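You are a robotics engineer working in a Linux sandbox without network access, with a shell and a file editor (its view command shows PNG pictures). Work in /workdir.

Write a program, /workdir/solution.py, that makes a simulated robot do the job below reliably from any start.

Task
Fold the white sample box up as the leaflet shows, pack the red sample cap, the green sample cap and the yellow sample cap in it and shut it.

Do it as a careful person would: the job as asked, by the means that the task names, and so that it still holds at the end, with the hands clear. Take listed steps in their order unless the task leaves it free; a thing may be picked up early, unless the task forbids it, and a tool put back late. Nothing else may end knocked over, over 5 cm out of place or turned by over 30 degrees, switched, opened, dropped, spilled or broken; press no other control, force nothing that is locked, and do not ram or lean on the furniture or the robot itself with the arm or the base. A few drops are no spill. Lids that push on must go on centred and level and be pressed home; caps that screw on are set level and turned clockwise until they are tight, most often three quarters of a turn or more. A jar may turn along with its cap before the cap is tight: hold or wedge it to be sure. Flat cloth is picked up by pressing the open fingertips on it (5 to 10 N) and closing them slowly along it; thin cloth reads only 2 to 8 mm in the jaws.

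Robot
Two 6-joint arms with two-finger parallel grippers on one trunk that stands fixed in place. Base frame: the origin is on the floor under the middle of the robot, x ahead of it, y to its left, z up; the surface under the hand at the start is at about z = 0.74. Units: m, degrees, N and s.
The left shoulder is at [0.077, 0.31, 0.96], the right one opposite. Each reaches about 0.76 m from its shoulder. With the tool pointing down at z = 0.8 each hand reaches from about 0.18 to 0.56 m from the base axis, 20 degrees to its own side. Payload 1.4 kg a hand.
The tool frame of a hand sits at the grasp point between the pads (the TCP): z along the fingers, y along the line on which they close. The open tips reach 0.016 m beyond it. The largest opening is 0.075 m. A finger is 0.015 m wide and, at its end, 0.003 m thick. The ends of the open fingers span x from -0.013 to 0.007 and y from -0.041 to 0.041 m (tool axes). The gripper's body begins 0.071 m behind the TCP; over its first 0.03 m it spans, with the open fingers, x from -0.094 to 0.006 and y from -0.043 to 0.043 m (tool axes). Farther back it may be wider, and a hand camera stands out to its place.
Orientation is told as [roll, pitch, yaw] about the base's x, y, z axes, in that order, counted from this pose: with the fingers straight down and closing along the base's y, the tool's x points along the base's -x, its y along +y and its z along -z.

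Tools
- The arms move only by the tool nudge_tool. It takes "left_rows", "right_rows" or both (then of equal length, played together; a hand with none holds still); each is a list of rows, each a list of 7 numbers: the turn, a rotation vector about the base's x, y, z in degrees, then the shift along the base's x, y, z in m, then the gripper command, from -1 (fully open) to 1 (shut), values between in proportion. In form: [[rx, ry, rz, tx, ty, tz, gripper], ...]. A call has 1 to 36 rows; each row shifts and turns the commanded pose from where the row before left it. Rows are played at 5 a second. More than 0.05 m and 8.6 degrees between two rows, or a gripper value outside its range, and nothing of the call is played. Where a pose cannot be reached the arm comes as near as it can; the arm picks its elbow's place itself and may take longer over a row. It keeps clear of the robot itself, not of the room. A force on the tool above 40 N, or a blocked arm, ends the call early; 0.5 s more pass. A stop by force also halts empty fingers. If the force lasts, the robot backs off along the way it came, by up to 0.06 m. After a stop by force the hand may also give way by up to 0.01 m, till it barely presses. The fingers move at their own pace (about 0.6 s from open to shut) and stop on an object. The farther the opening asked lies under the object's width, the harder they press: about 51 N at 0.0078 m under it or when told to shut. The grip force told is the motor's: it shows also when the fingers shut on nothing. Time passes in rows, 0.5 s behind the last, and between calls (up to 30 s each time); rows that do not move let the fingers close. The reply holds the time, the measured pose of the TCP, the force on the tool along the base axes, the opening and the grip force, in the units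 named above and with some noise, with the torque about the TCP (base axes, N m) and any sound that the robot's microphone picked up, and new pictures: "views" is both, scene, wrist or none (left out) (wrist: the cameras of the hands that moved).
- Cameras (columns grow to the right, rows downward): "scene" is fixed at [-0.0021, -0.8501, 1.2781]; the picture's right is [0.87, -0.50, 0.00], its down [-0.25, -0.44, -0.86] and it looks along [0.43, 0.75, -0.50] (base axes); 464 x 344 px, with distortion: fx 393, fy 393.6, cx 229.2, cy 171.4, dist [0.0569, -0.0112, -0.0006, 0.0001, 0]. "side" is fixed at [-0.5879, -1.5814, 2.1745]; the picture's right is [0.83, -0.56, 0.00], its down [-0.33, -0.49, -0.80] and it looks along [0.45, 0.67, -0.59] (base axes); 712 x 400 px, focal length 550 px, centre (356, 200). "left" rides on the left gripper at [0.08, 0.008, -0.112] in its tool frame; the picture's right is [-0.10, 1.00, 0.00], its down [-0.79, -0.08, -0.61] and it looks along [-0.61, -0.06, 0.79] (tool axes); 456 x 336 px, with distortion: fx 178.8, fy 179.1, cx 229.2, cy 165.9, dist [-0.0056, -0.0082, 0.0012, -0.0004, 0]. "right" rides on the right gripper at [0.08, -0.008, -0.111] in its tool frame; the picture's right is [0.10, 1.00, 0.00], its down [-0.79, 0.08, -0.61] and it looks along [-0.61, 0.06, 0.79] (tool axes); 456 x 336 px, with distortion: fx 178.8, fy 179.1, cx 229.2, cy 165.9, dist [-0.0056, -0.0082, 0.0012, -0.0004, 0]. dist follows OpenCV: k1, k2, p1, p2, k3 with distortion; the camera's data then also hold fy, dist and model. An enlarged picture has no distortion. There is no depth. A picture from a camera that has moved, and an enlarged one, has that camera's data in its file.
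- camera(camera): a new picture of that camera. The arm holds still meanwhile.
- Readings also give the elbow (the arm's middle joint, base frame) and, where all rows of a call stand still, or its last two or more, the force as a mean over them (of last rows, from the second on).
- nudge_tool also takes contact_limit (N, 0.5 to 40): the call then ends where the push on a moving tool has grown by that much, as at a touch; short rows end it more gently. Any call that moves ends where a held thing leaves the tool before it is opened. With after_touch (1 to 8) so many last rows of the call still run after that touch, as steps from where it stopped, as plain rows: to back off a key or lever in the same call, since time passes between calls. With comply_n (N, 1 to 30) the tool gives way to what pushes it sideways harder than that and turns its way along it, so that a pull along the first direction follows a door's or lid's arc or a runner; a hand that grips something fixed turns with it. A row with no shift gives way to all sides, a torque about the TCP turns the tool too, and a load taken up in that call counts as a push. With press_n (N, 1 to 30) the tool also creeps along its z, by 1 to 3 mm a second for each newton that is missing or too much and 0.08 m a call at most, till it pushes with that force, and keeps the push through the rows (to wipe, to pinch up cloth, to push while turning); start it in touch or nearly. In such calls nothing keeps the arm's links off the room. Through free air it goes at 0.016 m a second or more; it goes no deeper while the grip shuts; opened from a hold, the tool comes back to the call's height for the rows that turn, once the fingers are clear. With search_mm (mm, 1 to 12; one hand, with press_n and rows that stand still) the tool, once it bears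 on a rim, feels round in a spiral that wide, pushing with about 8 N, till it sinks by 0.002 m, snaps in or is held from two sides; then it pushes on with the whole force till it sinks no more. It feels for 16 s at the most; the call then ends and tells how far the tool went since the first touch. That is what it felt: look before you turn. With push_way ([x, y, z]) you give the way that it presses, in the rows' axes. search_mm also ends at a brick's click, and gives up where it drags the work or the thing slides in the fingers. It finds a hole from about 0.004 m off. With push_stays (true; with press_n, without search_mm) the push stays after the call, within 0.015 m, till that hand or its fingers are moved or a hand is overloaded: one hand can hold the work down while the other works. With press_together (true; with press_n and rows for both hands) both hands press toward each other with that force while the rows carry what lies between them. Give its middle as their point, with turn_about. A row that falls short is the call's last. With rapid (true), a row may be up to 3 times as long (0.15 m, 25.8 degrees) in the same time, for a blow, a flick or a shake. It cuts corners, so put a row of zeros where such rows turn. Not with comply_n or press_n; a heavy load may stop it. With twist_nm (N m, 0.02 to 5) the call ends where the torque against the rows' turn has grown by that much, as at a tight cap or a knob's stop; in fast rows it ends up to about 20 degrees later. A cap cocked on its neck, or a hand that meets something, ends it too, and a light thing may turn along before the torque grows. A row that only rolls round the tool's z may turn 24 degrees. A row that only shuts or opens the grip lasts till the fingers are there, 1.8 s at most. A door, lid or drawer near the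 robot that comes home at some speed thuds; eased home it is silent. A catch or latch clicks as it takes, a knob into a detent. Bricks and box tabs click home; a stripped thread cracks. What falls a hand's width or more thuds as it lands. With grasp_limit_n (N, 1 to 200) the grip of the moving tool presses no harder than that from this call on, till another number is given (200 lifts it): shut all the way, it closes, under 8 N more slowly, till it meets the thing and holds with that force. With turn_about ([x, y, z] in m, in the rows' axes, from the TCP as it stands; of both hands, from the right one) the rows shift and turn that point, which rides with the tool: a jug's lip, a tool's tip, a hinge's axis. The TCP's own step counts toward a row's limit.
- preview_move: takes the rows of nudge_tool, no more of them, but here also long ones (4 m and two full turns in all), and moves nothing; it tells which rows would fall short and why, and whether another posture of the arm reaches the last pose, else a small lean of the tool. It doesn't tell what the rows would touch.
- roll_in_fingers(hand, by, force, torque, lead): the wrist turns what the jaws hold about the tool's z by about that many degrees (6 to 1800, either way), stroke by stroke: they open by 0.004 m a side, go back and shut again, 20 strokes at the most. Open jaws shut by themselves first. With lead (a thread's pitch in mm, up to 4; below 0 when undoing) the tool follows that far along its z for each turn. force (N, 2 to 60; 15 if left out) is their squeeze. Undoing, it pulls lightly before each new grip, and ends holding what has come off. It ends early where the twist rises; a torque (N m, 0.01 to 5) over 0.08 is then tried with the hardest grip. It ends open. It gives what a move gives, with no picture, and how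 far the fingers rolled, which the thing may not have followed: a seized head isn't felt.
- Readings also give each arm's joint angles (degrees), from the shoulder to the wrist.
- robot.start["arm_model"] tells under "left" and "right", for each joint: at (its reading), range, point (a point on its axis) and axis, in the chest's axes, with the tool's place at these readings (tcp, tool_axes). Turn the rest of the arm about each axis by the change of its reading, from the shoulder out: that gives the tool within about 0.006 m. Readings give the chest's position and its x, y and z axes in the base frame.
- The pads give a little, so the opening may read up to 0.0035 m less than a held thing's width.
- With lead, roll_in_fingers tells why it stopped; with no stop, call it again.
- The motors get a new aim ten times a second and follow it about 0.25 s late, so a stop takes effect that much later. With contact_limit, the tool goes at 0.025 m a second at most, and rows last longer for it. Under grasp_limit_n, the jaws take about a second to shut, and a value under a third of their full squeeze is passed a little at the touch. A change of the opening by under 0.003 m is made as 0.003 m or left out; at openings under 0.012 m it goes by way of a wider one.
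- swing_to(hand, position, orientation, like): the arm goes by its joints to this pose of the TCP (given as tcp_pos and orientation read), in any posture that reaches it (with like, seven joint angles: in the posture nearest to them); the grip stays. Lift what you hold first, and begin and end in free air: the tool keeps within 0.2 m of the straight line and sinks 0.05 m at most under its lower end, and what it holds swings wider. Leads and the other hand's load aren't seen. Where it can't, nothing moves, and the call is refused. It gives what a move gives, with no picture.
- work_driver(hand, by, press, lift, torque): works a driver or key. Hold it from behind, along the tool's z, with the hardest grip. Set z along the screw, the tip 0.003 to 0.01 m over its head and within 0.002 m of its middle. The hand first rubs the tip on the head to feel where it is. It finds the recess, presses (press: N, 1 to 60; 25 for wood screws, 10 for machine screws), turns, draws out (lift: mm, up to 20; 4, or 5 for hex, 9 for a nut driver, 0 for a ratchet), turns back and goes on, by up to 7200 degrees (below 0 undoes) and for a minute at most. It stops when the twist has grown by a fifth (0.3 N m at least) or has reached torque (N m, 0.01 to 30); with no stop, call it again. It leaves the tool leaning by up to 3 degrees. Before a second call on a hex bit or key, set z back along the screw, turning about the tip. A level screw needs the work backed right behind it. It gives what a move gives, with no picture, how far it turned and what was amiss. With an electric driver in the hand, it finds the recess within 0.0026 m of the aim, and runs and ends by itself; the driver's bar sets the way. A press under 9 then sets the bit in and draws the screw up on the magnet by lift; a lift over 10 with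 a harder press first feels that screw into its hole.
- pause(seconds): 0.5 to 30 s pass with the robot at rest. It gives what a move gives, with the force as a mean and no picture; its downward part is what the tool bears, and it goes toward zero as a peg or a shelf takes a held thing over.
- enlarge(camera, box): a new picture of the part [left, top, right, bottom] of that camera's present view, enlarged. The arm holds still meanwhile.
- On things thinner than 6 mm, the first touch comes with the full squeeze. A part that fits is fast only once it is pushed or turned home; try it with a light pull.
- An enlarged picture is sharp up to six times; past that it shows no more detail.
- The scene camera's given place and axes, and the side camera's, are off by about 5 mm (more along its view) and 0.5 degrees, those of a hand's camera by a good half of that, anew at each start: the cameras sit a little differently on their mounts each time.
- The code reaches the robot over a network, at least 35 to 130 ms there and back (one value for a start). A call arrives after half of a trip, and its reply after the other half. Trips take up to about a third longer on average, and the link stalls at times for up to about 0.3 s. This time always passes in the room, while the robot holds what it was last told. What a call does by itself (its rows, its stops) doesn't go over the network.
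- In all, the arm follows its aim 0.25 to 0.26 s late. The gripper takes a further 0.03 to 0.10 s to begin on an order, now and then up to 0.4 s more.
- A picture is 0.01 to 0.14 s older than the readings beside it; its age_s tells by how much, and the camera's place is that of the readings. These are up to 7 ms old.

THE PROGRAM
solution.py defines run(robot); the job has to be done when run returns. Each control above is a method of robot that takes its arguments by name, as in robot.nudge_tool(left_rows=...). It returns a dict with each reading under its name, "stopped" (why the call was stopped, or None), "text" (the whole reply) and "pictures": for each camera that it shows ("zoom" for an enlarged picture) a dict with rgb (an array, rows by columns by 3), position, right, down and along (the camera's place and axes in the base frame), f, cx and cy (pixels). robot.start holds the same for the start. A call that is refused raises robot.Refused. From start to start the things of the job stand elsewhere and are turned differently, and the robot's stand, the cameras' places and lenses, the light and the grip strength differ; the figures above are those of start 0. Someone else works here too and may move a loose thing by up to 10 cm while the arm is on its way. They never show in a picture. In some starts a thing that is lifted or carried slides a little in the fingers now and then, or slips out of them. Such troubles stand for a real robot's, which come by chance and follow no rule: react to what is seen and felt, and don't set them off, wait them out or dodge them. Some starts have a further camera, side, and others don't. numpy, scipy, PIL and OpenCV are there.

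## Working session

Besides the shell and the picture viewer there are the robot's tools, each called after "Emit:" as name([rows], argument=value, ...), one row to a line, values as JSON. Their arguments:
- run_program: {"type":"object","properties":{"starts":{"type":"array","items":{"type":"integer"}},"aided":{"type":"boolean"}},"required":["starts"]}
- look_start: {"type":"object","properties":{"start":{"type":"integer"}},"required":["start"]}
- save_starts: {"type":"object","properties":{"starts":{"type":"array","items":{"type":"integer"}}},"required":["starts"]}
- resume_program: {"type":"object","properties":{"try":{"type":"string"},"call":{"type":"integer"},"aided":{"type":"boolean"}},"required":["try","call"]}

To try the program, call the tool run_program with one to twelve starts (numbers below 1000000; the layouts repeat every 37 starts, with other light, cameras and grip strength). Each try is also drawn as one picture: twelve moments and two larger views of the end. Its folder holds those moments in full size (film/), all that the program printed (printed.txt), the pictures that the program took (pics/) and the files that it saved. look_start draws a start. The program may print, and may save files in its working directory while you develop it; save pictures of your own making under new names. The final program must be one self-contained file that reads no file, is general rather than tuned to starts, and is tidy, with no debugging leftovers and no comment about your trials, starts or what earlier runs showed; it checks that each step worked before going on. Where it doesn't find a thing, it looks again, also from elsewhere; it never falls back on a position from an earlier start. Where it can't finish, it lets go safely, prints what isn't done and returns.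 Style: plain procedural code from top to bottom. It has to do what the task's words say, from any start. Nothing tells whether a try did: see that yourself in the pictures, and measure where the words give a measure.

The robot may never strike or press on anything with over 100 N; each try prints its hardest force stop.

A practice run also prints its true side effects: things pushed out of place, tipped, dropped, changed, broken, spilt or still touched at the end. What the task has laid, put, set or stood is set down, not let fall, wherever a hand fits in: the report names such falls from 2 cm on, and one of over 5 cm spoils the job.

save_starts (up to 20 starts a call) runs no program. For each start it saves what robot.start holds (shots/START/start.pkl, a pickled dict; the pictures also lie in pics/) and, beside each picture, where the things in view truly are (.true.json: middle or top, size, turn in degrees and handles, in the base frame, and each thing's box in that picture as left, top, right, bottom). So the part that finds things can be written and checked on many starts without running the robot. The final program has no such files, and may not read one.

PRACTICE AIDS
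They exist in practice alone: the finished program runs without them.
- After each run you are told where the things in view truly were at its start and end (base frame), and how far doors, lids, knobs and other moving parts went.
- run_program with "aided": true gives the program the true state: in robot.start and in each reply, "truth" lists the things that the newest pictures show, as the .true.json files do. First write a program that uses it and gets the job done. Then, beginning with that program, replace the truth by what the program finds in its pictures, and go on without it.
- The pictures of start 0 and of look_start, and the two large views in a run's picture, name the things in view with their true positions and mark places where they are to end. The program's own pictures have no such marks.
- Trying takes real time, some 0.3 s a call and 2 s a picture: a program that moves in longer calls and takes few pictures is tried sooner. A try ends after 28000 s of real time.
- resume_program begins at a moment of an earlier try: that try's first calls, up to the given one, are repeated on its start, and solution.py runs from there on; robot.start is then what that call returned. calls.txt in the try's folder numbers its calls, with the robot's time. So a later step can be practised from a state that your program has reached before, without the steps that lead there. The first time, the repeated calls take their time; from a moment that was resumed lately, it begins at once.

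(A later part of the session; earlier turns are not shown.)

```bash
cd /workdir; ls; ls src dev; wc -l src/*.py; ls -d tries/* 2>/dev/null | tail -5
```

```text
dev
pics
runs
shots
solution.py
src
start0
dev:
L.py
base.py
body.pkl
build.py
chk.py
cm.py
dry.py
e1.py
e10.py
e11.py
e12.py
e13.py
e14.py
e15.py
e2.py
e3.py
e4.py
e5.py
e6.py
e7.py
e8.py
e9.py
fit11.pkl
fit2.pkl
fit7.pkl
fitkp.py
g1.py
g2.py
geo.py
hook.py
kin.py
lay.py
lg.sh
lib.py
mont.py
offs.py
ops.py
ov.py
pin.py
pn.py
pv.py
q.py
r1.py
r2.py
r3.py
r4.py
r5.py
r6.py
r7.py
r8.py
rw.py
sides.py
sides2.py
sm.sh
sub.py
t1.py
t2.py
t3.py
t4.py
t5.py
t6.py
t7.py
t8.py
top.npy
v0.py
v1.py
v2.py
v3.py
v4.py
v5.py
v6.py
v7.py
v8.py
vis.py
x1.py
x10.py
x2.py
x3.py
x4.py
x5.py
x6.py
x7.py
x8.py
x9.py

src:
a_base.py
b_move.py
c_see.py
d_table.py
e_fold.py
f_lid.py
z_run.py
  182 src/a_base.py
  272 src/b_move.py
  490 src/c_see.py
  349 src/d_table.py
  341 src/e_fold.py
  186 src/f_lid.py
   85 src/z_run.py
 1905 total
```

```bash
cd /workdir; cat src/a_base.py src/b_move.py
```

```text
"""Fold the mailer box as its leaflet shows, pack the three sample caps and shut the lid.

Lengths are in mm, angles in degrees and forces in N. The box frame has its origin under the middle of the box's
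floor, y toward the lid and z up. The hand cameras fit a hinged model of the card to each picture; that gives the
box's place, its fold angles and the errors of the arms' readings. The arms are soft, so a wanted force is made by
commanding the pose that the joints' springs need for it.
"""
import re
from collections import namedtuple
from types import SimpleNamespace

import cv2
import numpy as np
from numpy.linalg import inv, norm
from scipy.spatial.transform import Rotation

HANDS = ('left', 'right')
X, Y, Z = np.eye(3)
TIP = 16 * Z
TABLE_Z = 740
POINTING_DOWN = np.diag([-1., 1, -1])
JOINTS = [0, 1, 3, 4, 5, 6]
STIFFNESS = np.array([80, 80, 80, 10, 10, 10]) * 1000.
MOST_LEAN = 54
CAP_RADIUS, CAP_HEIGHT = 29, 26
COLOURS = ('red', 'green', 'yellow')

S = SimpleNamespace()


class Mishap(Exception):
    """A move went wrong; the step can be tried again."""


class Failed(Exception):
    """The job can't be finished."""


# ---------------------------------------------------------------- geometry

def rot(v):
    return Rotation.from_rotvec(np.radians(np.asarray(v, float))).as_matrix()


def rotvec(R):
    return np.degrees(Rotation.from_matrix(R[:3, :3]).as_rotvec())


def frame(R=np.eye(3), p=(0, 0, 0)):
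    T = np.eye(4)
    T[:3, :3], T[:3, 3] = R, p
    return T


def twist(x):
    return frame(rot(x[3:6]), x[:3])


def turn_about(point, v):
    R = rot(v)
    return frame(R, point - R @ point)


def flat_frame(x, y, yaw, z=TABLE_Z):
    return frame(rot(yaw * Z), (x, y, z))


def apply(T, P):
    return np.asarray(P, float) @ T[:3, :3].T + T[:3, 3]


def vec(x=0, y=0, z=0):
    return np.array([x, y, z], float)


def unit(v):
    return v / np.maximum(norm(v, axis=-1, keepdims=True), 1e-9)


def cos_sin(a):
    return np.cos(np.radians(a)), np.sin(np.radians(a))


def wrap(a):
    return (a + 180) % 360 - 180


def other(h):
    return 'left' if h == 'right' else 'right'


# ---------------------------------------------------------------- the arms and their errors

def read_pose(h):
    R = Rotation.from_euler('xyz', S.reading[h + '_orientation'], degrees=True).as_matrix()
    return frame(R @ POINTING_DOWN, np.array(S.reading[h + '_tcp_pos']) * 1000)


def read_joints(h):
    return np.array(S.reading[h + '_joint angles'])[JOINTS]


def opening(h):
    return S.reading[h + '_gripper_width'] * 1000


def nearest_rotation(A):
    U, _, V = np.linalg.svd(A)
    return U @ V


def arm_model(start, h):
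    m = start['arm_model'][h]
    chest = frame(nearest_rotation(np.array(start['chest axes']).T), np.array(start['chest position']) * 1000)
    tool = chest @ frame(nearest_rotation(np.array(m['tool_axes']).T), np.array(m['tcp']) * 1000)
    return SimpleNamespace(at=np.array(m['at'])[JOINTS], range=np.array(m['range'])[JOINTS], tool=tool,
                           points=apply(chest, np.array(m['point'])[JOINTS] * 1000),
                           axes=unit(np.array(m['axis'])[JOINTS] @ chest[:3, :3].T))


def forward(h, q):
    """The tool's pose, and a point and the axis of each joint."""
    m = S.arm[h]
    T, points, axes = np.eye(4), np.zeros((6, 3)), np.zeros((6, 3))
    for i, R in enumerate(rot(m.axes * (q - m.at)[:, None])):
        points[i], axes[i] = apply(T, m.points[i]), T[:3, :3] @ m.axes[i]
        T = T @ frame(R, m.points[i] - R @ m.points[i])
    return T @ m.tool, points, axes


def inverse(h, T):
    """Joint angles for a pose, and by how much they miss it."""
    m = S.arm[h]
    d = T[:3, 3] - m.points[0]
    q = np.array([np.degrees(np.arctan2(d[1], d[0])) * m.axes[0, 2], 45, 85, 40, 90, 0])
    for _ in range(50):
        now, points, axes = forward(h, q)
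        e = np.r_[T[:3, 3] - now[:3, 3], 200 * np.radians(rotvec(T @ inv(now)))]
        if norm(e) < 0.05:
            break
        J = np.c_[np.cross(axes, now[:3, 3] - points), 200 * axes].T
        dq = np.degrees(np.linalg.solve(J.T @ J + 10 * np.eye(6), J.T @ e))
        q = np.clip(q + dq * min(1, 20 / np.abs(dq).max()), *m.range.T)
    return q, norm(e)


# The estimate holds the box's x, y, yaw and z, and for each arm: joint offsets, joint scale errors, the error of
# its base, and what is left over at the hand in its present posture.
ARM_PART = {'left': slice(4, 28), 'right': slice(28, 52)}
ARM_SPREAD = np.array([1, 1, 1.5, 2, 2, 3] + [0.5] * 6 + [2.5, 2.5, 2.5, 0.4, 1, 0.3] + [1.2] * 3 + [0.4] * 3)


def box_frame(x=None):
    return flat_frame(*(S.estimate if x is None else x)[:4])


def true_pose(h, T, q, x=None):
    e = (S.estimate if x is None else x)[ARM_PART[h]]
    base = frame(p=S.arm[h].points[0])
    return (base @ twist(e[12:18]) @ inv(base) @ forward(h, q + e[:6] + e[6:12] * np.radians(q))[0]
            @ inv(forward(h, q)[0]) @ T @ twist(e[18:]))


def hand_in_box(h):
    return inv(box_frame()) @ true_pose(h, read_pose(h), read_joints(h))


def where(h, at=TIP):
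    return apply(hand_in_box(h), at)


def hand_parts(w):
    """Convex parts of a hand in its tool frame: the fingers, then the body."""
    tip = [(7, 0, 16), (-6, 0, 16), (7, 3, 16), (-6, 3, 16)]
    middle = [(7, 0, -12), (7, 8, -12), (-32, 0, -12), (-32, 8, -12)]
    root = [(7, 0, -64), (7, 29, -64), (-96, 0, -55), (-96, 12, -55)]
    fingers = [(np.array(p, float) + w / 2 * Y) * [1, s, 1] for p in (tip + middle, middle + root) for s in (1, -1)]
    return fingers + [np.array([(x, y, z) for x in (8, -96) for y in (-46, 46) for z in (-60, -150)], float)]


CAMERA_BODY = np.array([(x, y, z) for x in (68, 110) for y in (-24, 24) for z in (-102, -140)], float)

# ---------------------------------------------------------------- motion

# An aim puts the tool's point `at` on P with the orientation R (box frame), the jaws at w, pushing with F.
Aim = namedtuple('Aim', 'P R w F at', defaults=(0, vec(), TIP))


def pointing(camera, *leans):
    """Fingers down with the camera toward that azimuth of the box; then the body leans toward (x, y), pair by pair."""
    R = rot((camera + 180) * Z) @ POINTING_DOWN
    for x, y in leans:
        R = rot((-y, x, 0)) @ R
    return R


def fingertip(R, toward, w):
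    """The tip of the finger that lies toward the given direction."""
    return TIP + np.sign(R[:, 1] @ toward) * w / 2 * Y


def shifted(a, d):
    return a._replace(P=a.P + d, F=vec())


def wanted_pose(a):
    return box_frame() @ frame(a.R, a.P - a.R @ a.at)


def in_reach(h, a, elbow=33):
    T = wanted_pose(a)
    q, miss = inverse(h, T @ inv(true_pose(h, T, inverse(h, T)[0])) @ T)
    return miss < 1 and q[2] > elbow and np.abs(q[:, None] - S.arm[h].range).min() > 4


def trunk_gap(a):
    """How far the hand and its camera keep off the plate that carries the arms."""
    P = apply(wanted_pose(a), np.vstack(hand_parts(75) + [CAMERA_BODY]))
    return np.hypot(np.maximum(P[:, 0] - 150, 0), np.maximum(P[:, 2] - 860, 0)).min()


def eased(h, a, also=(), most=30):
    """The aim's orientation, leant toward the shoulder as far as the reach asks."""
    d = unit((apply(inv(box_frame()), S.arm[h].points[0]) - a.P) * [1, 1, 0])
    for lean in np.arange(0, most + 1, 3):
        R = rot(lean * np.cross(Z, d)) @ a.R
        if all(in_reach(h, a._replace(P=P, R=R)) for P in (a.P, *also)):
            break
    return R


def springs(h, q, a):
    """The joints' deflection that makes an aim's force, and the share of it at which the arm isn't taken for blocked."""
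    now, points, axes = forward(h, q)
    J = np.cross(axes, apply(now, a.at) - points)
    give = J @ box_frame()[:3, :3] @ a.F / STIFFNESS
    return np.degrees(give), 68 / max(norm(give @ J) - 2.7 * norm(a.F), 68)


def unstretched(h, T, at):
    """The elbow must keep off its stop, so the hand leans about its point `at` toward the shoulder, or else falls short."""
    P = apply(T, at)
    inward = unit((S.arm[h].points[0] - P) * [1, 1, 0])
    spare = np.clip(MOST_LEAN + 1 - np.degrees(np.arccos(np.clip(-T[2, 2], -1, 1))), 0, 20)
    for more in range(36):
        nearer = frame(p=max(more - spare, 0) * inward) @ turn_about(P, min(more, spare) * np.cross(Z, inward)) @ T
        q, miss = inverse(h, nearer)
        if q[2] > (25 if miss < 1 else 45):
            break
    return nearer


def command(h, a):
    """The pose to command for an aim, and the jaws' opening."""
    T = wanted_pose(a)
    q, _ = inverse(h, T)
    give, share = springs(h, q, a)
    T = forward(h, q + share * give)[0] @ inv(forward(h, q)[0]) @ T @ inv(true_pose(h, T, q)) @ T
    return unstretched(h, frame(p=S.bias[h][:3]) @ turn_about(apply(T, a.at), S.bias[h][3:]) @ T, a.at), a.w


def call(name, **arguments):
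    try:
        reply = getattr(S.robot, name)(**arguments)
    except S.robot.Refused as refusal:
        raise Mishap(str(refusal))
    if 'left_tcp_pos' in reply:
        S.reading = reply
    S.clicked |= any('click' in str(v) for k, v in reply.items() if 'sound' in k or 'heard' in k)
    return reply


def part_way(A, B, t):
    return frame(rot(t * rotvec(B @ inv(A))) @ A[:3, :3], A[:3, 3] + t * (B - A)[:3, 3])


def steps_to(h, goals, step, turn):
    out, last = [], S.sent[h][0]
    for T, w in goals:
        n = max(1, int(np.ceil(max(norm((T - last)[:3, 3]) / step, norm(rotvec(T @ inv(last))) / turn) - 1e-6)))
        out += [(part_way(last, T, i / n), w) for i in range(1, n + 1)]
        last = T
    return out


def row_between(A, B, w):
    return [float(v) for v in (*rotvec(B @ inv(A)), *(B - A)[:3, 3] / 1000, np.clip(1 - w / 37.5, -1, 1))]


def play(goals, step=20, turn=8, wait=0, **options):
    """Send commanded poses as rows, the hands in step. A row that falls short ends its call; the rest is sent anew."""
    paths = {h: steps_to(h, G, step, turn) for h, G in goals.items()}
    n = max(map(len, paths.values())) + wait
    paths = {h: path + path[-1:] * (n - len(path)) for h, path in paths.items()}
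    for _ in range(n // 36 + 4):
        poses = {h: [S.sent[h]] + steps_to(h, path[:36], 49, 8.5)[:36] for h, path in paths.items()}
        count = max(map(len, poses.values())) - 1
        poses = {h: P + P[-1:] * (count + 1 - len(P)) for h, P in poses.items()}
        rows = {h + '_rows': [row_between(A, B, w) for (A, _), (B, w) in zip(P, P[1:])] for h, P in poses.items()}
        reply = call('nudge_tool', **rows, **options)
        short = {h: re.search(r'row (\d+):.*?short by ([\d.]+) m and ([\d.]+)', str(v)) for h in paths
                 for k, v in reply.items() if k.startswith(h + ' hand out of reach')}
        count = min([count] + [int(m[1]) for m in short.values() if m])
        for h, P in poses.items():
            (A, _), (B, w) = P[count - 1:count + 1]
            if short.get(h):
                missed = (1000 * float(short[h][2]) + 3 * float(short[h][3])) / (
                    norm((B - A)[:3, 3]) + 3 * norm(rotvec(B @ inv(A))) + 0.1)
                B = part_way(B, A, min(missed, 1))
            S.sent[h] = read_pose(h) if reply.get('stopped') else B, w
            S.lost[h] |= bool(reply.get('stopped') or short.get(h))
        if reply.get('stopped'):
            raise Mishap(reply['stopped'])
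        paths = {h: path[count:] for h, path in paths.items()}
        if not any(paths.values()):
            return
    raise Mishap('an arm cannot get to where it is wanted')


def take_stock(h):
    """In free air a hand stands where it was sent. Where the sum of its rows is in doubt, it is sent there by its joints."""
    T, (sent, w) = read_pose(h), S.sent[h]
    if S.lost[h] or norm((T - sent)[:3, 3]) > 9 or norm(rotvec(T @ inv(sent))) > 3:
        angles = Rotation.from_matrix(sent[:3, :3] @ POINTING_DOWN).as_euler('xyz', degrees=True)
        S.sent[h] = T, w
        if norm((T - sent)[:3, 3]) > 45:
            raise Mishap('the %s hand is held up' % h)
        reply = call('swing_to', hand=h, position=(sent[:3, 3] / 1000).tolist(), orientation=angles.tolist(),
                     like=list(S.reading[h + '_joint angles']))
        if reply.get('stopped'):
            raise Mishap(reply['stopped'])
        S.sent[h], S.lost[h] = (sent, w), False


def move(h, *aims, steady=True, **options):
    """Move one hand through its aims. A hand that holds the box down answers the push, and the box follows it."""
    goals, o = {h: [command(h, a) for a in aims]}, other(h)
    if S.holding[o] and steady:
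        goals[o] = [holding_command(o, -0.8 * aims[-1].F)]
    play(goals, **options)
    if S.holding[o]:
        now = apply(box_frame(), where(o))
        S.estimate[:2] += (now - S.held_at)[:2]
        S.held_at = now


def learn(h, a, gain=1., most=60):
    """Take the hand's lag behind an aim into its later commands."""
    T, B = hand_in_box(h), box_frame()[:3, :3]
    e = a.P - apply(T, a.at)
    S.bias[h] = S.bias[h] + gain * np.r_[B @ e, B @ rotvec(a.R @ T[:3, :3].T)]
    S.bias[h][:3] *= min(1, most / max(norm(S.bias[h][:3]), 1e-6))
    S.bias[h][3:] = np.clip(S.bias[h][3:], -12, 12)
    return norm(e)


def forget(h):
    S.bias[h] = np.zeros(6)


def settle(h, a, times=2, step=15):
    for i in range(times):
        move(h, a, step=step, wait=1)
        miss = learn(h, a, 0.7 if i else 1)
        if miss > 25:
            raise Mishap('the %s hand is held up' % h)
        if miss < 1.5:
            break


def trace(h, aims, gain=0.7, most=40, step=15, limit=28, **options):
    for a in aims:
        move(h, a, step=step, turn=5, wait=1, **options)
        if learn(h, a, gain, most) > limit:
            raise Mishap('the %s hand is held up' % h)


def lowest(T):
    return apply(T, np.vstack(hand_parts(40) + [CAMERA_BODY]))[:, 2].min() - S.estimate[3]


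def travel(h, a, clear=75):
    """Go through free air by the joints, with the hand kept above everything on the table."""
    forget(h)
    start, (goal, w) = S.sent[h][0], command(h, a)
    q0, q1 = inverse(h, start)[0], inverse(h, goal)[0]
    wrists = forward(h, q0)[1][3], forward(h, q1)[1][3]
    n = int(max(np.abs(q1 - q0).max() / 7, norm((goal - start)[:3, 3]) / 35)) + 1
    path = [start]
    for t in np.arange(1, n) / n:
        T, points, _ = forward(h, q0 + t * (q1 - q0))
        path.append(frame(p=(1 - t) * wrists[0] + t * wrists[1] - points[3]) @ T)
    path = [unstretched(h, frame(p=max(0, clear - lowest(T)) * Z) @ T, TIP) for T in path + [goal]]
    play({h: [(T, w) for T in path + [goal]]}, step=40, turn=8.4, wait=1)
    take_stock(h)


def from_table(P, R):
    """An aim given in the robot's base frame, with heights above the table."""
    B = inv(box_frame())
    return Aim(apply(B, P + S.estimate[3] * Z), B[:3, :3] @ R)


def park(h, clear=75):
    release(h)
    a = from_table(vec(280, 380 if h == 'left' else -380, 200), POINTING_DOWN)
    if norm(where(h) - a.P) > 30:
        travel(h, a._replace(w=75), clear)


def holding_command(h, side=vec()):
    q, _ = inverse(h, wanted_pose(S.holding[h]))
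    for share in np.arange(1, 0.3, -0.05):
        a = S.holding[h]._replace(F=side * [1, 1, 0] + share * S.holding[h].F)
        if springs(h, q, a)[1] == 1:
            break
    return command(h, a)


def hold(h, P, R, force=18):
    """Press the card down on the table with the shut fingertips."""
    if S.holding[h] and norm(S.holding[h].P - P) < 1:
        return
    release(h)
    a = Aim(P, eased(h, Aim(P, R), [P + 70 * Z]), F=-force * Z)
    travel(h, shifted(a, 70 * Z))
    look(h)
    move(h, shifted(a, 8 * Z), step=25)
    move(h, a._replace(F=-2 * Z), step=4, wait=1)
    S.holding[h] = a
    play({h: [holding_command(h)]}, step=25, wait=1)
    S.held_at = apply(box_frame(), where(h))


def release(h):
    a, S.holding[h] = S.holding[h], None
    if a:
        move(h, shifted(a, 0), shifted(a, 85 * Z), step=25)


def back_off():
    """Stop pushing, let go, and lift both hands straight up."""
    S.holding = dict.fromkeys(HANDS)
    for h in HANDS:
        T, w = read_pose(h), opening(h)
        if w > 1 and S.reading[h + '_grasp_force'] > 3:
            w = min(75, w + 18)
        forget(h)
        try:
            play({h: [(T, w)]}, step=30, wait=3, grasp_limit_n=200)
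            play({h: [(unstretched(h, frame(p=max(0, 90 - lowest(T)) * Z) @ T, TIP), w)]}, step=15, wait=1)
        except Mishap as trouble:
            print('While backing off:', trouble)
```

```bash
cd /workdir; cat src/e_fold.py
```

```text
# ---------------------------------------------------------------- folding the tray

def outward(name):
    return vec(*-CARD[name].normals[0])


def known(*names):
    return not any(n in S.unknown for n in names)


def folded(name, least):
    return lambda: known(name) and S.angle[name] >= least


def pinch(name, C, L, R0, level, top):
    """Pin the card behind a flat panel's hinge with one fingertip, pinch the panel's edge and tilt it up."""
    h, d, w = 'right', outward(name), 75

    def aim(x, z, tilt, w, force=0, jaws=None, share=0.):
        R = rot(tilt * np.cross(d, Z)) @ R0
        tip = fingertip(R, -d, w)
        at = tip * [1, 1 - 2 * share, 1]
        return Aim(C + x * d + z * Z + R @ (at - tip), R, w if jaws is None else jaws, -force * Z, at)

    x = L + 6 - w
    travel(h, aim(x, 70, level, w))
    look(h)
    settle(h, aim(x, 13, level, w), step=25)
    move(h, aim(x, 3, level, w, 2, share=0.5), step=3, wait=1)
    move(h, aim(x, 3, level, w, 21, share=0.3), wait=1)
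    expect(name, 10, anywhere=(0, 40))
    move(h, aim(x, 3, level, w, 21, 0, 0.3), wait=7, grasp_limit_n=14)
    w = opening(h)
    x = (where(h, fingertip(R0, -d, w)) - C) @ d
    forget(h)
    move(h, *[aim(x, 3, tilt, w, 21, 0) for tilt in np.linspace(-1, top, 9)], step=30, turn=5, wait=1)
    move(h, aim(x, 3, top, 75, 6), step=40, wait=1)
    move(h, aim(x - 4, 12, top, 75), aim(x - 4, 30, 10, 75), aim(x + 50, 85, 0, 75), grasp_limit_n=200)
    may_have_moved(8, 3)
    inspect(h)
    return w


def crease(name, C, L, R, top):
    """Pinch a panel until its edge stays off the table. Where the pinning fingertip slid, it gets more of the load."""
    level = -2.3
    for _ in range(4):
        if S.angle[name] >= 9 or overhangs(name, C, L):
            return
        park('left')
        release('right')
        level += 1.3 if pinch(name, C, L, R, level, top) < L + 9 else -0.8
    if S.angle[name] < 9:
        raise Mishap('a panel does not come up')


def overhangs(name, C, L):
    return apply(box_frame(), C + L * outward(name))[0] < S.edge


def can_be_lifted(name, C, L):
    """A panel's edge has to stand well out over the table's, or lie well on the table and clear of the robot."""
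    x = apply(box_frame(), C + L * outward(name))[0]
    return x < S.edge - 12 or x > max(S.edge + 16, 252) or S.angle[name] > 25


def push_over(h, name, C, L, R, w, end, push, presses=(), dwell=0):
    """Lift a panel by its edge with one finger's pad, fold it over to `end` and press the fold down.

    Once the panel is well up, the push slants toward the fingertip that holds the card, lest the card turn about it.
    """
    d, r = outward(name), L - 10
    at, along = fingertip(R, d, w), np.cross(Z, d)
    slant = np.clip((S.holding[other(h)].P - C) @ along / 200, -0.3, 0.3) * along

    def aim(x, z, F=vec()):
        return Aim(C + x * d + z * Z, R, w, F, at)

    def by_edge(angle, under, off=0., F=vec()):
        c, s = cos_sin(angle)
        return aim(L * c + 3 * s - 0.75 + off + under * R[:, 2] @ d, L * s - under, F)

    def arc(angle):
        c, s = cos_sin(angle)
        if angle > 90:
            F = np.interp(angle, [60, 160], [32, 39]) * push / r * (c * Z + s * (slant - d))
            return aim(r * c + 3 * s, 3 + r * s - 3 * c, F)
        F = np.interp(angle, [start, start + 12, 40, 60, 85], [-1, 1, 1.5, 1.5, 0]) * Z
        F += np.interp(angle, [60, 75], [1, 0.8]) * push * (np.clip((angle - 55) / 20, 0, 1) * slant - d)
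        return by_edge(angle, np.interp(angle, [55, 75, 90], [12, 14, 9]), 0, F)

    c, s = cos_sin(S.angle[name])
    travel(h, aim(L * c + 12, max(80, L * s + 25)))
    look(h)
    start, (c, s) = min(S.angle[name], 27), cos_sin(S.angle[name])
    move(h, aim(L * c + 10, L * s + 12))
    settle(h, aim(L * c + 7, max(6, L * s - 10)), step=12)
    expect(name, 0.57 * end, anywhere=(0, 130))
    if L * s < 42:
        angle = np.degrees(np.arctan2(s, c))
        under = 12 if overhangs(name, C, L) else min(12, L * s + 2)
        move(h, by_edge(angle, under, 6, -Z), step=4, wait=1)
        move(h, by_edge(angle, under, 0, -push * d - Z), step=12, wait=1)
        move(h, *map(arc, np.linspace(angle, 62, 11)[1:]), wait=1)
    trace(h, [arc(a) for a in np.linspace(end, 76, int((end - 76) / 14) + 1)[::-1] if cos_sin(a)[0] < c], gain=0.5, most=30)
    forget(h)
    for force in presses:
        z = max((where(h, at) - C)[2] - 5, 6)
        move(h, aim(2 - r, z, -force * (Z + 0.15 * d)), step=15, wait=1)
    if dwell:
        call('pause', seconds=dwell)
    back = [aim(r * c + 3, r * s + 6) for c, s in zip(*cos_sin(np.linspace(160 if presses else end, 90, 5)))]
    move(h, *back, aim(15, r + 5), aim(20, 90))


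def side_hand(s, y_left, y_right):
    """The hand that folds a panel on that side of the card, and its orientation; the other one holds the card down."""
    if s > 0:
        if not S.holding['right']:
            park('left')
        hold('right', vec(0, y_right, 3), pointing(0, (0, 25)), 25)
        return 'left', pointing(270, (0, -20), (13, 0))
    release('right')
    hold('left', vec(32, y_left, 3), pointing(0, (12, -29)), 20)
    return 'right', pointing(90, (0, 20), (-8, 0))


def fold_side(s, effort):
    name, C, L = ('side', s), vec(86.4 * s, 50), 51.6
    go_to(S.tray_spot, 25, 8, lambda: can_be_lifted(name, C, L))
    crease(name, C, L, pointing(90, (0, 10)), 27)
    h, R = side_hand(s, -52, 52)
    for t in (1, -1):
        expect(('ear', s, t), S.angle['ear', s, t], 1)
    push_over(h, name, C * [1, -s, 1], L, R, 75, 135, 5.5, (11, 19, 27 + effort), 2 + 4 * effort)
    expect(name, 90, anywhere=(0, 130))
    for t in (1, -1):
        expect(('ear', s, t), -39, anywhere=(-70, 30))
    inspect(h)


def finger_points(w):
    return np.vstack([A[:4] * t + A[4:] * (1 - t) for A in hand_parts(w)[:4] for t in np.linspace(0, 1, 8)])


def ear_hand(s, t):
    """The hand that works at a corner of the tray and its orientation there; the other one holds the floor down."""
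    go_to(S.tray_spot if t > 0 else S.front_spot, 28, 10)
    if t > 0:
        release('right')
        hold('left', vec(35, -52, 3), pointing(0, (12, -28)))
        return 'right', pointing(295, (0, 20))
    if not S.holding['right']:
        park('left')
    hold('right', vec(0, 30, 3), pointing(0, (0, 20)))
    return 'left', pointing(45, (0, -20)) if s > 0 else pointing(55, (18, -25))


def fold_ear(s, t, effort):
    """Sweep an ear round with the shut fingers, till it lies nearly against its side."""
    name, (h, upright) = ('ear', s, t), ear_hand(s, t)

    def aim(angle, more=0., force=0.):
        fingers = (finger_points(0) - TIP) @ R.T
        side = 90 - 13 * np.clip(angle / 90 - 1, 0, 1) ** 1.5
        F = panel_frames({**S.angle, ('side', s): side, name: angle})[name]
        off = (fingers[fingers[:, 2] < 22] @ F[:3, 2]).max() + more
        return Aim(apply(F, (117 * s, np.interp(angle, [-40, 30], [124, 134]) * t, -off)), R, 0, force * F[:3, 2])

    R = upright
    for _ in range(2):
        a = aim(S.angle[name], 12)
        R = eased(h, a._replace(R=upright), [a.P + 45 * Z], 21)
    travel(h, shifted(aim(S.angle[name], 12), 45 * Z))
    expect(name, S.angle[name], 6)
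    look(h)
    start = S.angle[name]
    settle(h, shifted(aim(start, 12), 33 * Z), times=1)
    move(h, aim(start, 12))
    expect(name, 90, anywhere=(-60, 130))
    expect(('side', s), 80, 8)
    angles = [*np.linspace(178, start + 10, int((178 - start) / 25) + 1)[::-1], 178]
    trace(h, [aim(a, 0, np.interp(a, [-40, 178], [0.3, 1.8 + 0.4 * effort])) for a in angles], most=30)
    if effort:
        call('pause', seconds=3 * effort)
    forget(h)
    move(h, *map(aim, np.linspace(158, 80, 4)), shifted(aim(75), 55 * Z))
    inspect(h)


def stand_side(s, effort):
    """Nudge a side upright, push by push. Leaning in it would stop the wall top, and leaning out its ear would."""
    name, (h, R) = ('side', s), ear_hand(s, -1)
    inward = 1 if S.angle[name] < 90 else -1
    fingers = (finger_points(0) - TIP) @ R.T

    def aim(angle, rise=0.):
        F = panel_frames({**S.angle, name: angle})[name]
        off = (inward * fingers[fingers[:, 2] < 16] @ F[:3, 2]).max()
        return Aim(apply(F, (124 * s, -60 if s > 0 else -70, 1.5 - inward * (1.5 + off))) + rise * Z, R)

    clear, goal = S.angle[name] - 13 * inward, 89.7 - 5 * inward
    travel(h, aim(clear, 50))
    look(h)
    settle(h, aim(clear, 25), times=1)
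    poses = [command(h, a) for a in (aim(clear, 50), aim(clear), aim(goal))]
    for _ in range(5):
        play({h: poses[1:2]}, wait=1)
        play({h: poses[2:]}, step=2.5, wait=2)
        play({h: poses[1::-1]})
        expect(name, inward * max(inward * goal, inward * S.angle[name]), 4)
        look(h)
        missing = 89.7 - S.angle[name]
        if inward * missing < 1:
            break
        poses[2] = frame(p=-0.8 * s * np.clip(missing, -6, 6) * box_frame()[:3, 0]) @ poses[2][0], 0
        goal = S.angle[name] + np.clip(missing, -6, 6)


def crease_inner(effort):
    go_to(S.tray_spot, 30, 10)
    crease('inner', vec(45, -149.6), 50.4, pointing(0), 33)
    move('right', Aim(vec(0, -100, 120), pointing(0, (0, 20))), step=30)


def raise_front(effort):
    """Lift the front wall by the edge of the inner wall, so that it stays half up."""
    h, R, L = ear_hand(1, -1)[0], pointing(0, (10, 0), (0, -12)), 104
    at = fingertip(R, -Y, 60)

    def aim(y, z, F=vec()):
        return Aim(vec(0, -91.6 - y, z), R, 60, F, at)

    def arc(angle):
        c, s = cos_sin(angle)
        F = 2.4 * min(1, (angle - 7) / 15) * vec(0, s, c) + np.interp(angle, [20, 60], [4, 0]) * vec(0, c, -s)
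        return aim(L * c, L * s - np.interp(angle, [7, 45, 100], [10, 12, 25]), F)

    travel(h, aim(L + 10, 70))
    look(h)
    settle(h, aim(L + 9, 4), step=15)
    move(h, aim(L, 3, 4 * Y), step=12, wait=1)
    expect('front', 42, anywhere=(0, 80))
    expect('top', 2, 5)
    expect('inner', 15, 6)
    for first, last in ((7, 35), (35, 65), (65, 95)):
        move(h, *map(arc, np.linspace(first, last, 5)[1:]), wait=1)
        learn(h, arc(last), most=30)
    forget(h)
    move(h, aim(70, 75), aim(90, 75), aim(100, 115))
    inspect(h)


def at_wall(y, z, lean, w, forward=0., up=0.):
    R = pointing(0, (15, 0), (0, -lean))
    return Aim(vec(0, y, z), R, w, vec(0, forward, up), fingertip(R, Y, w))


def roll_front(h):
    """Push the front wall upright with one finger and roll the inner wall over it with the other."""
    def arc(angle):
        (c, s), force = cos_sin(angle), np.interp(angle, [40, 60, 92], [0, 2.5, 4])
        return at_wall(-91.6 - 38 * c - 3 * s, 2 + 38 * s - 3 * c, np.interp(angle, [30, 90], [45, 60]), 0, force * s, force * c)

    travel(h, at_wall(-165, 110, 18, 0))
    look(h)
    move(h, at_wall(-195, 90, 45, 0), at_wall(-180, 40, 45, 0))
    settle(h, at_wall(-140, 18, 45, 0), times=1)
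    expect('front', 52, anywhere=(20, 100))
    expect('top', 50, 15)
    expect('inner', 55, 20)
    over = [(-95, 52, 62, 19, 3.2, 1.5), (-86, 68, 62, 34, 2.6, 1.5), (-76, 82, 62, 50, 2.2, 1), (-68, 87, 60, 56, 2.2, -1),
            (-60, 81, 53, 58, 2.5, -2.5), (-55, 72, 45, 57, 2.7, -3.2), (-52, 62, 36, 54, 2.8, -3.7),
            (-51, 53, 27, 50, 3, -3.8), (-52, 44, 18, 46, 3.5, -3.5)]
    trace(h, [*map(arc, (45, 60, 75, 88)), *(at_wall(*p) for p in over)], most=50)
    move(h, at_wall(-55, 34, 10, 43, 2, -3.5), step=10)
    for force in (3, 5, 7, 9, 12):
        move(h, at_wall(-57, 20, 3, 40, 0, -force), step=10, wait=1)
        if where(h)[2] < 20:
            break
    forget(h)


def work_tabs(h, z, squeeze, leans):
    """Grip both walls down to that height and tilt the grip, which shears the inner one down till its tabs click home."""
    move(h, at_wall(-86, z, leans[0], 0), steady=False, step=4, wait=5, grasp_limit_n=squeeze)
    for lean in leans[1:]:
        if not S.clicked:
            move(h, at_wall(-86, z, lean, 0, 0, -2), steady=False, turn=4, wait=1)
    move(h, at_wall(-78, 20, 10, 20), steady=False, turn=5, wait=2)


def lock_front(effort):
    h = ear_hand(1, -1)[0]
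    if folded('front', 80)():
        expect('top', 72, 8)
        expect('inner', 105, 8)
        travel(h, at_wall(-70, 100, 0, 36))
        look(h)
        settle(h, at_wall(-70, 66, 0, 36), times=1)
        move(h, at_wall(-70, 20, 0, 36), step=10, wait=1)
        forget(h)
    else:
        roll_front(h)
    for z, squeeze, *leans in ((15, 35, 0, -8, 10, -12, 10, -13), (22, 35, 10, -13), (20, 40, 10, -13, 12, -13), (22, 20, 10, -13),
                               (32, 25, 10, -13), (22, 35, 10, -13)):
        work_tabs(h, z, squeeze, leans)
        if S.clicked:
            expect_locked(2)
            break
    move(h, at_wall(-72, 24, 0, 32), steady=False, wait=1, grasp_limit_n=200)
    move(h, at_wall(-72, 100, 0, 32))
    inspect(h)


def expect_locked(doubt):
    for name, angle in (('front', 89.5), ('top', 82), ('inner', 97), (('side', 1), 90.5), (('side', -1), 90.5),
                        (('ear', 1, -1), 90), (('ear', -1, -1), 90)):
        expect(name, angle, doubt)


def front_locked():
    return S.clicked and folded('front', 80)()


def go_to(spot, mm, degrees, suits=lambda: True):
    """See to it that the box is at a spot, with no cap where the hands work."""
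    if not front_locked():
        for colour in caps_in_the_way():
            put_aside(colour)
    for moves_left in (3, 2, 1, 0):
        if is_at(spot, mm, degrees) and suits():
            return
        if moves_left and front_locked():
            carry(spot)
        elif moves_left:
            for goal in stations(spot)[1:]:
                drag(goal)
    raise Mishap('the box did not get to its place')
```

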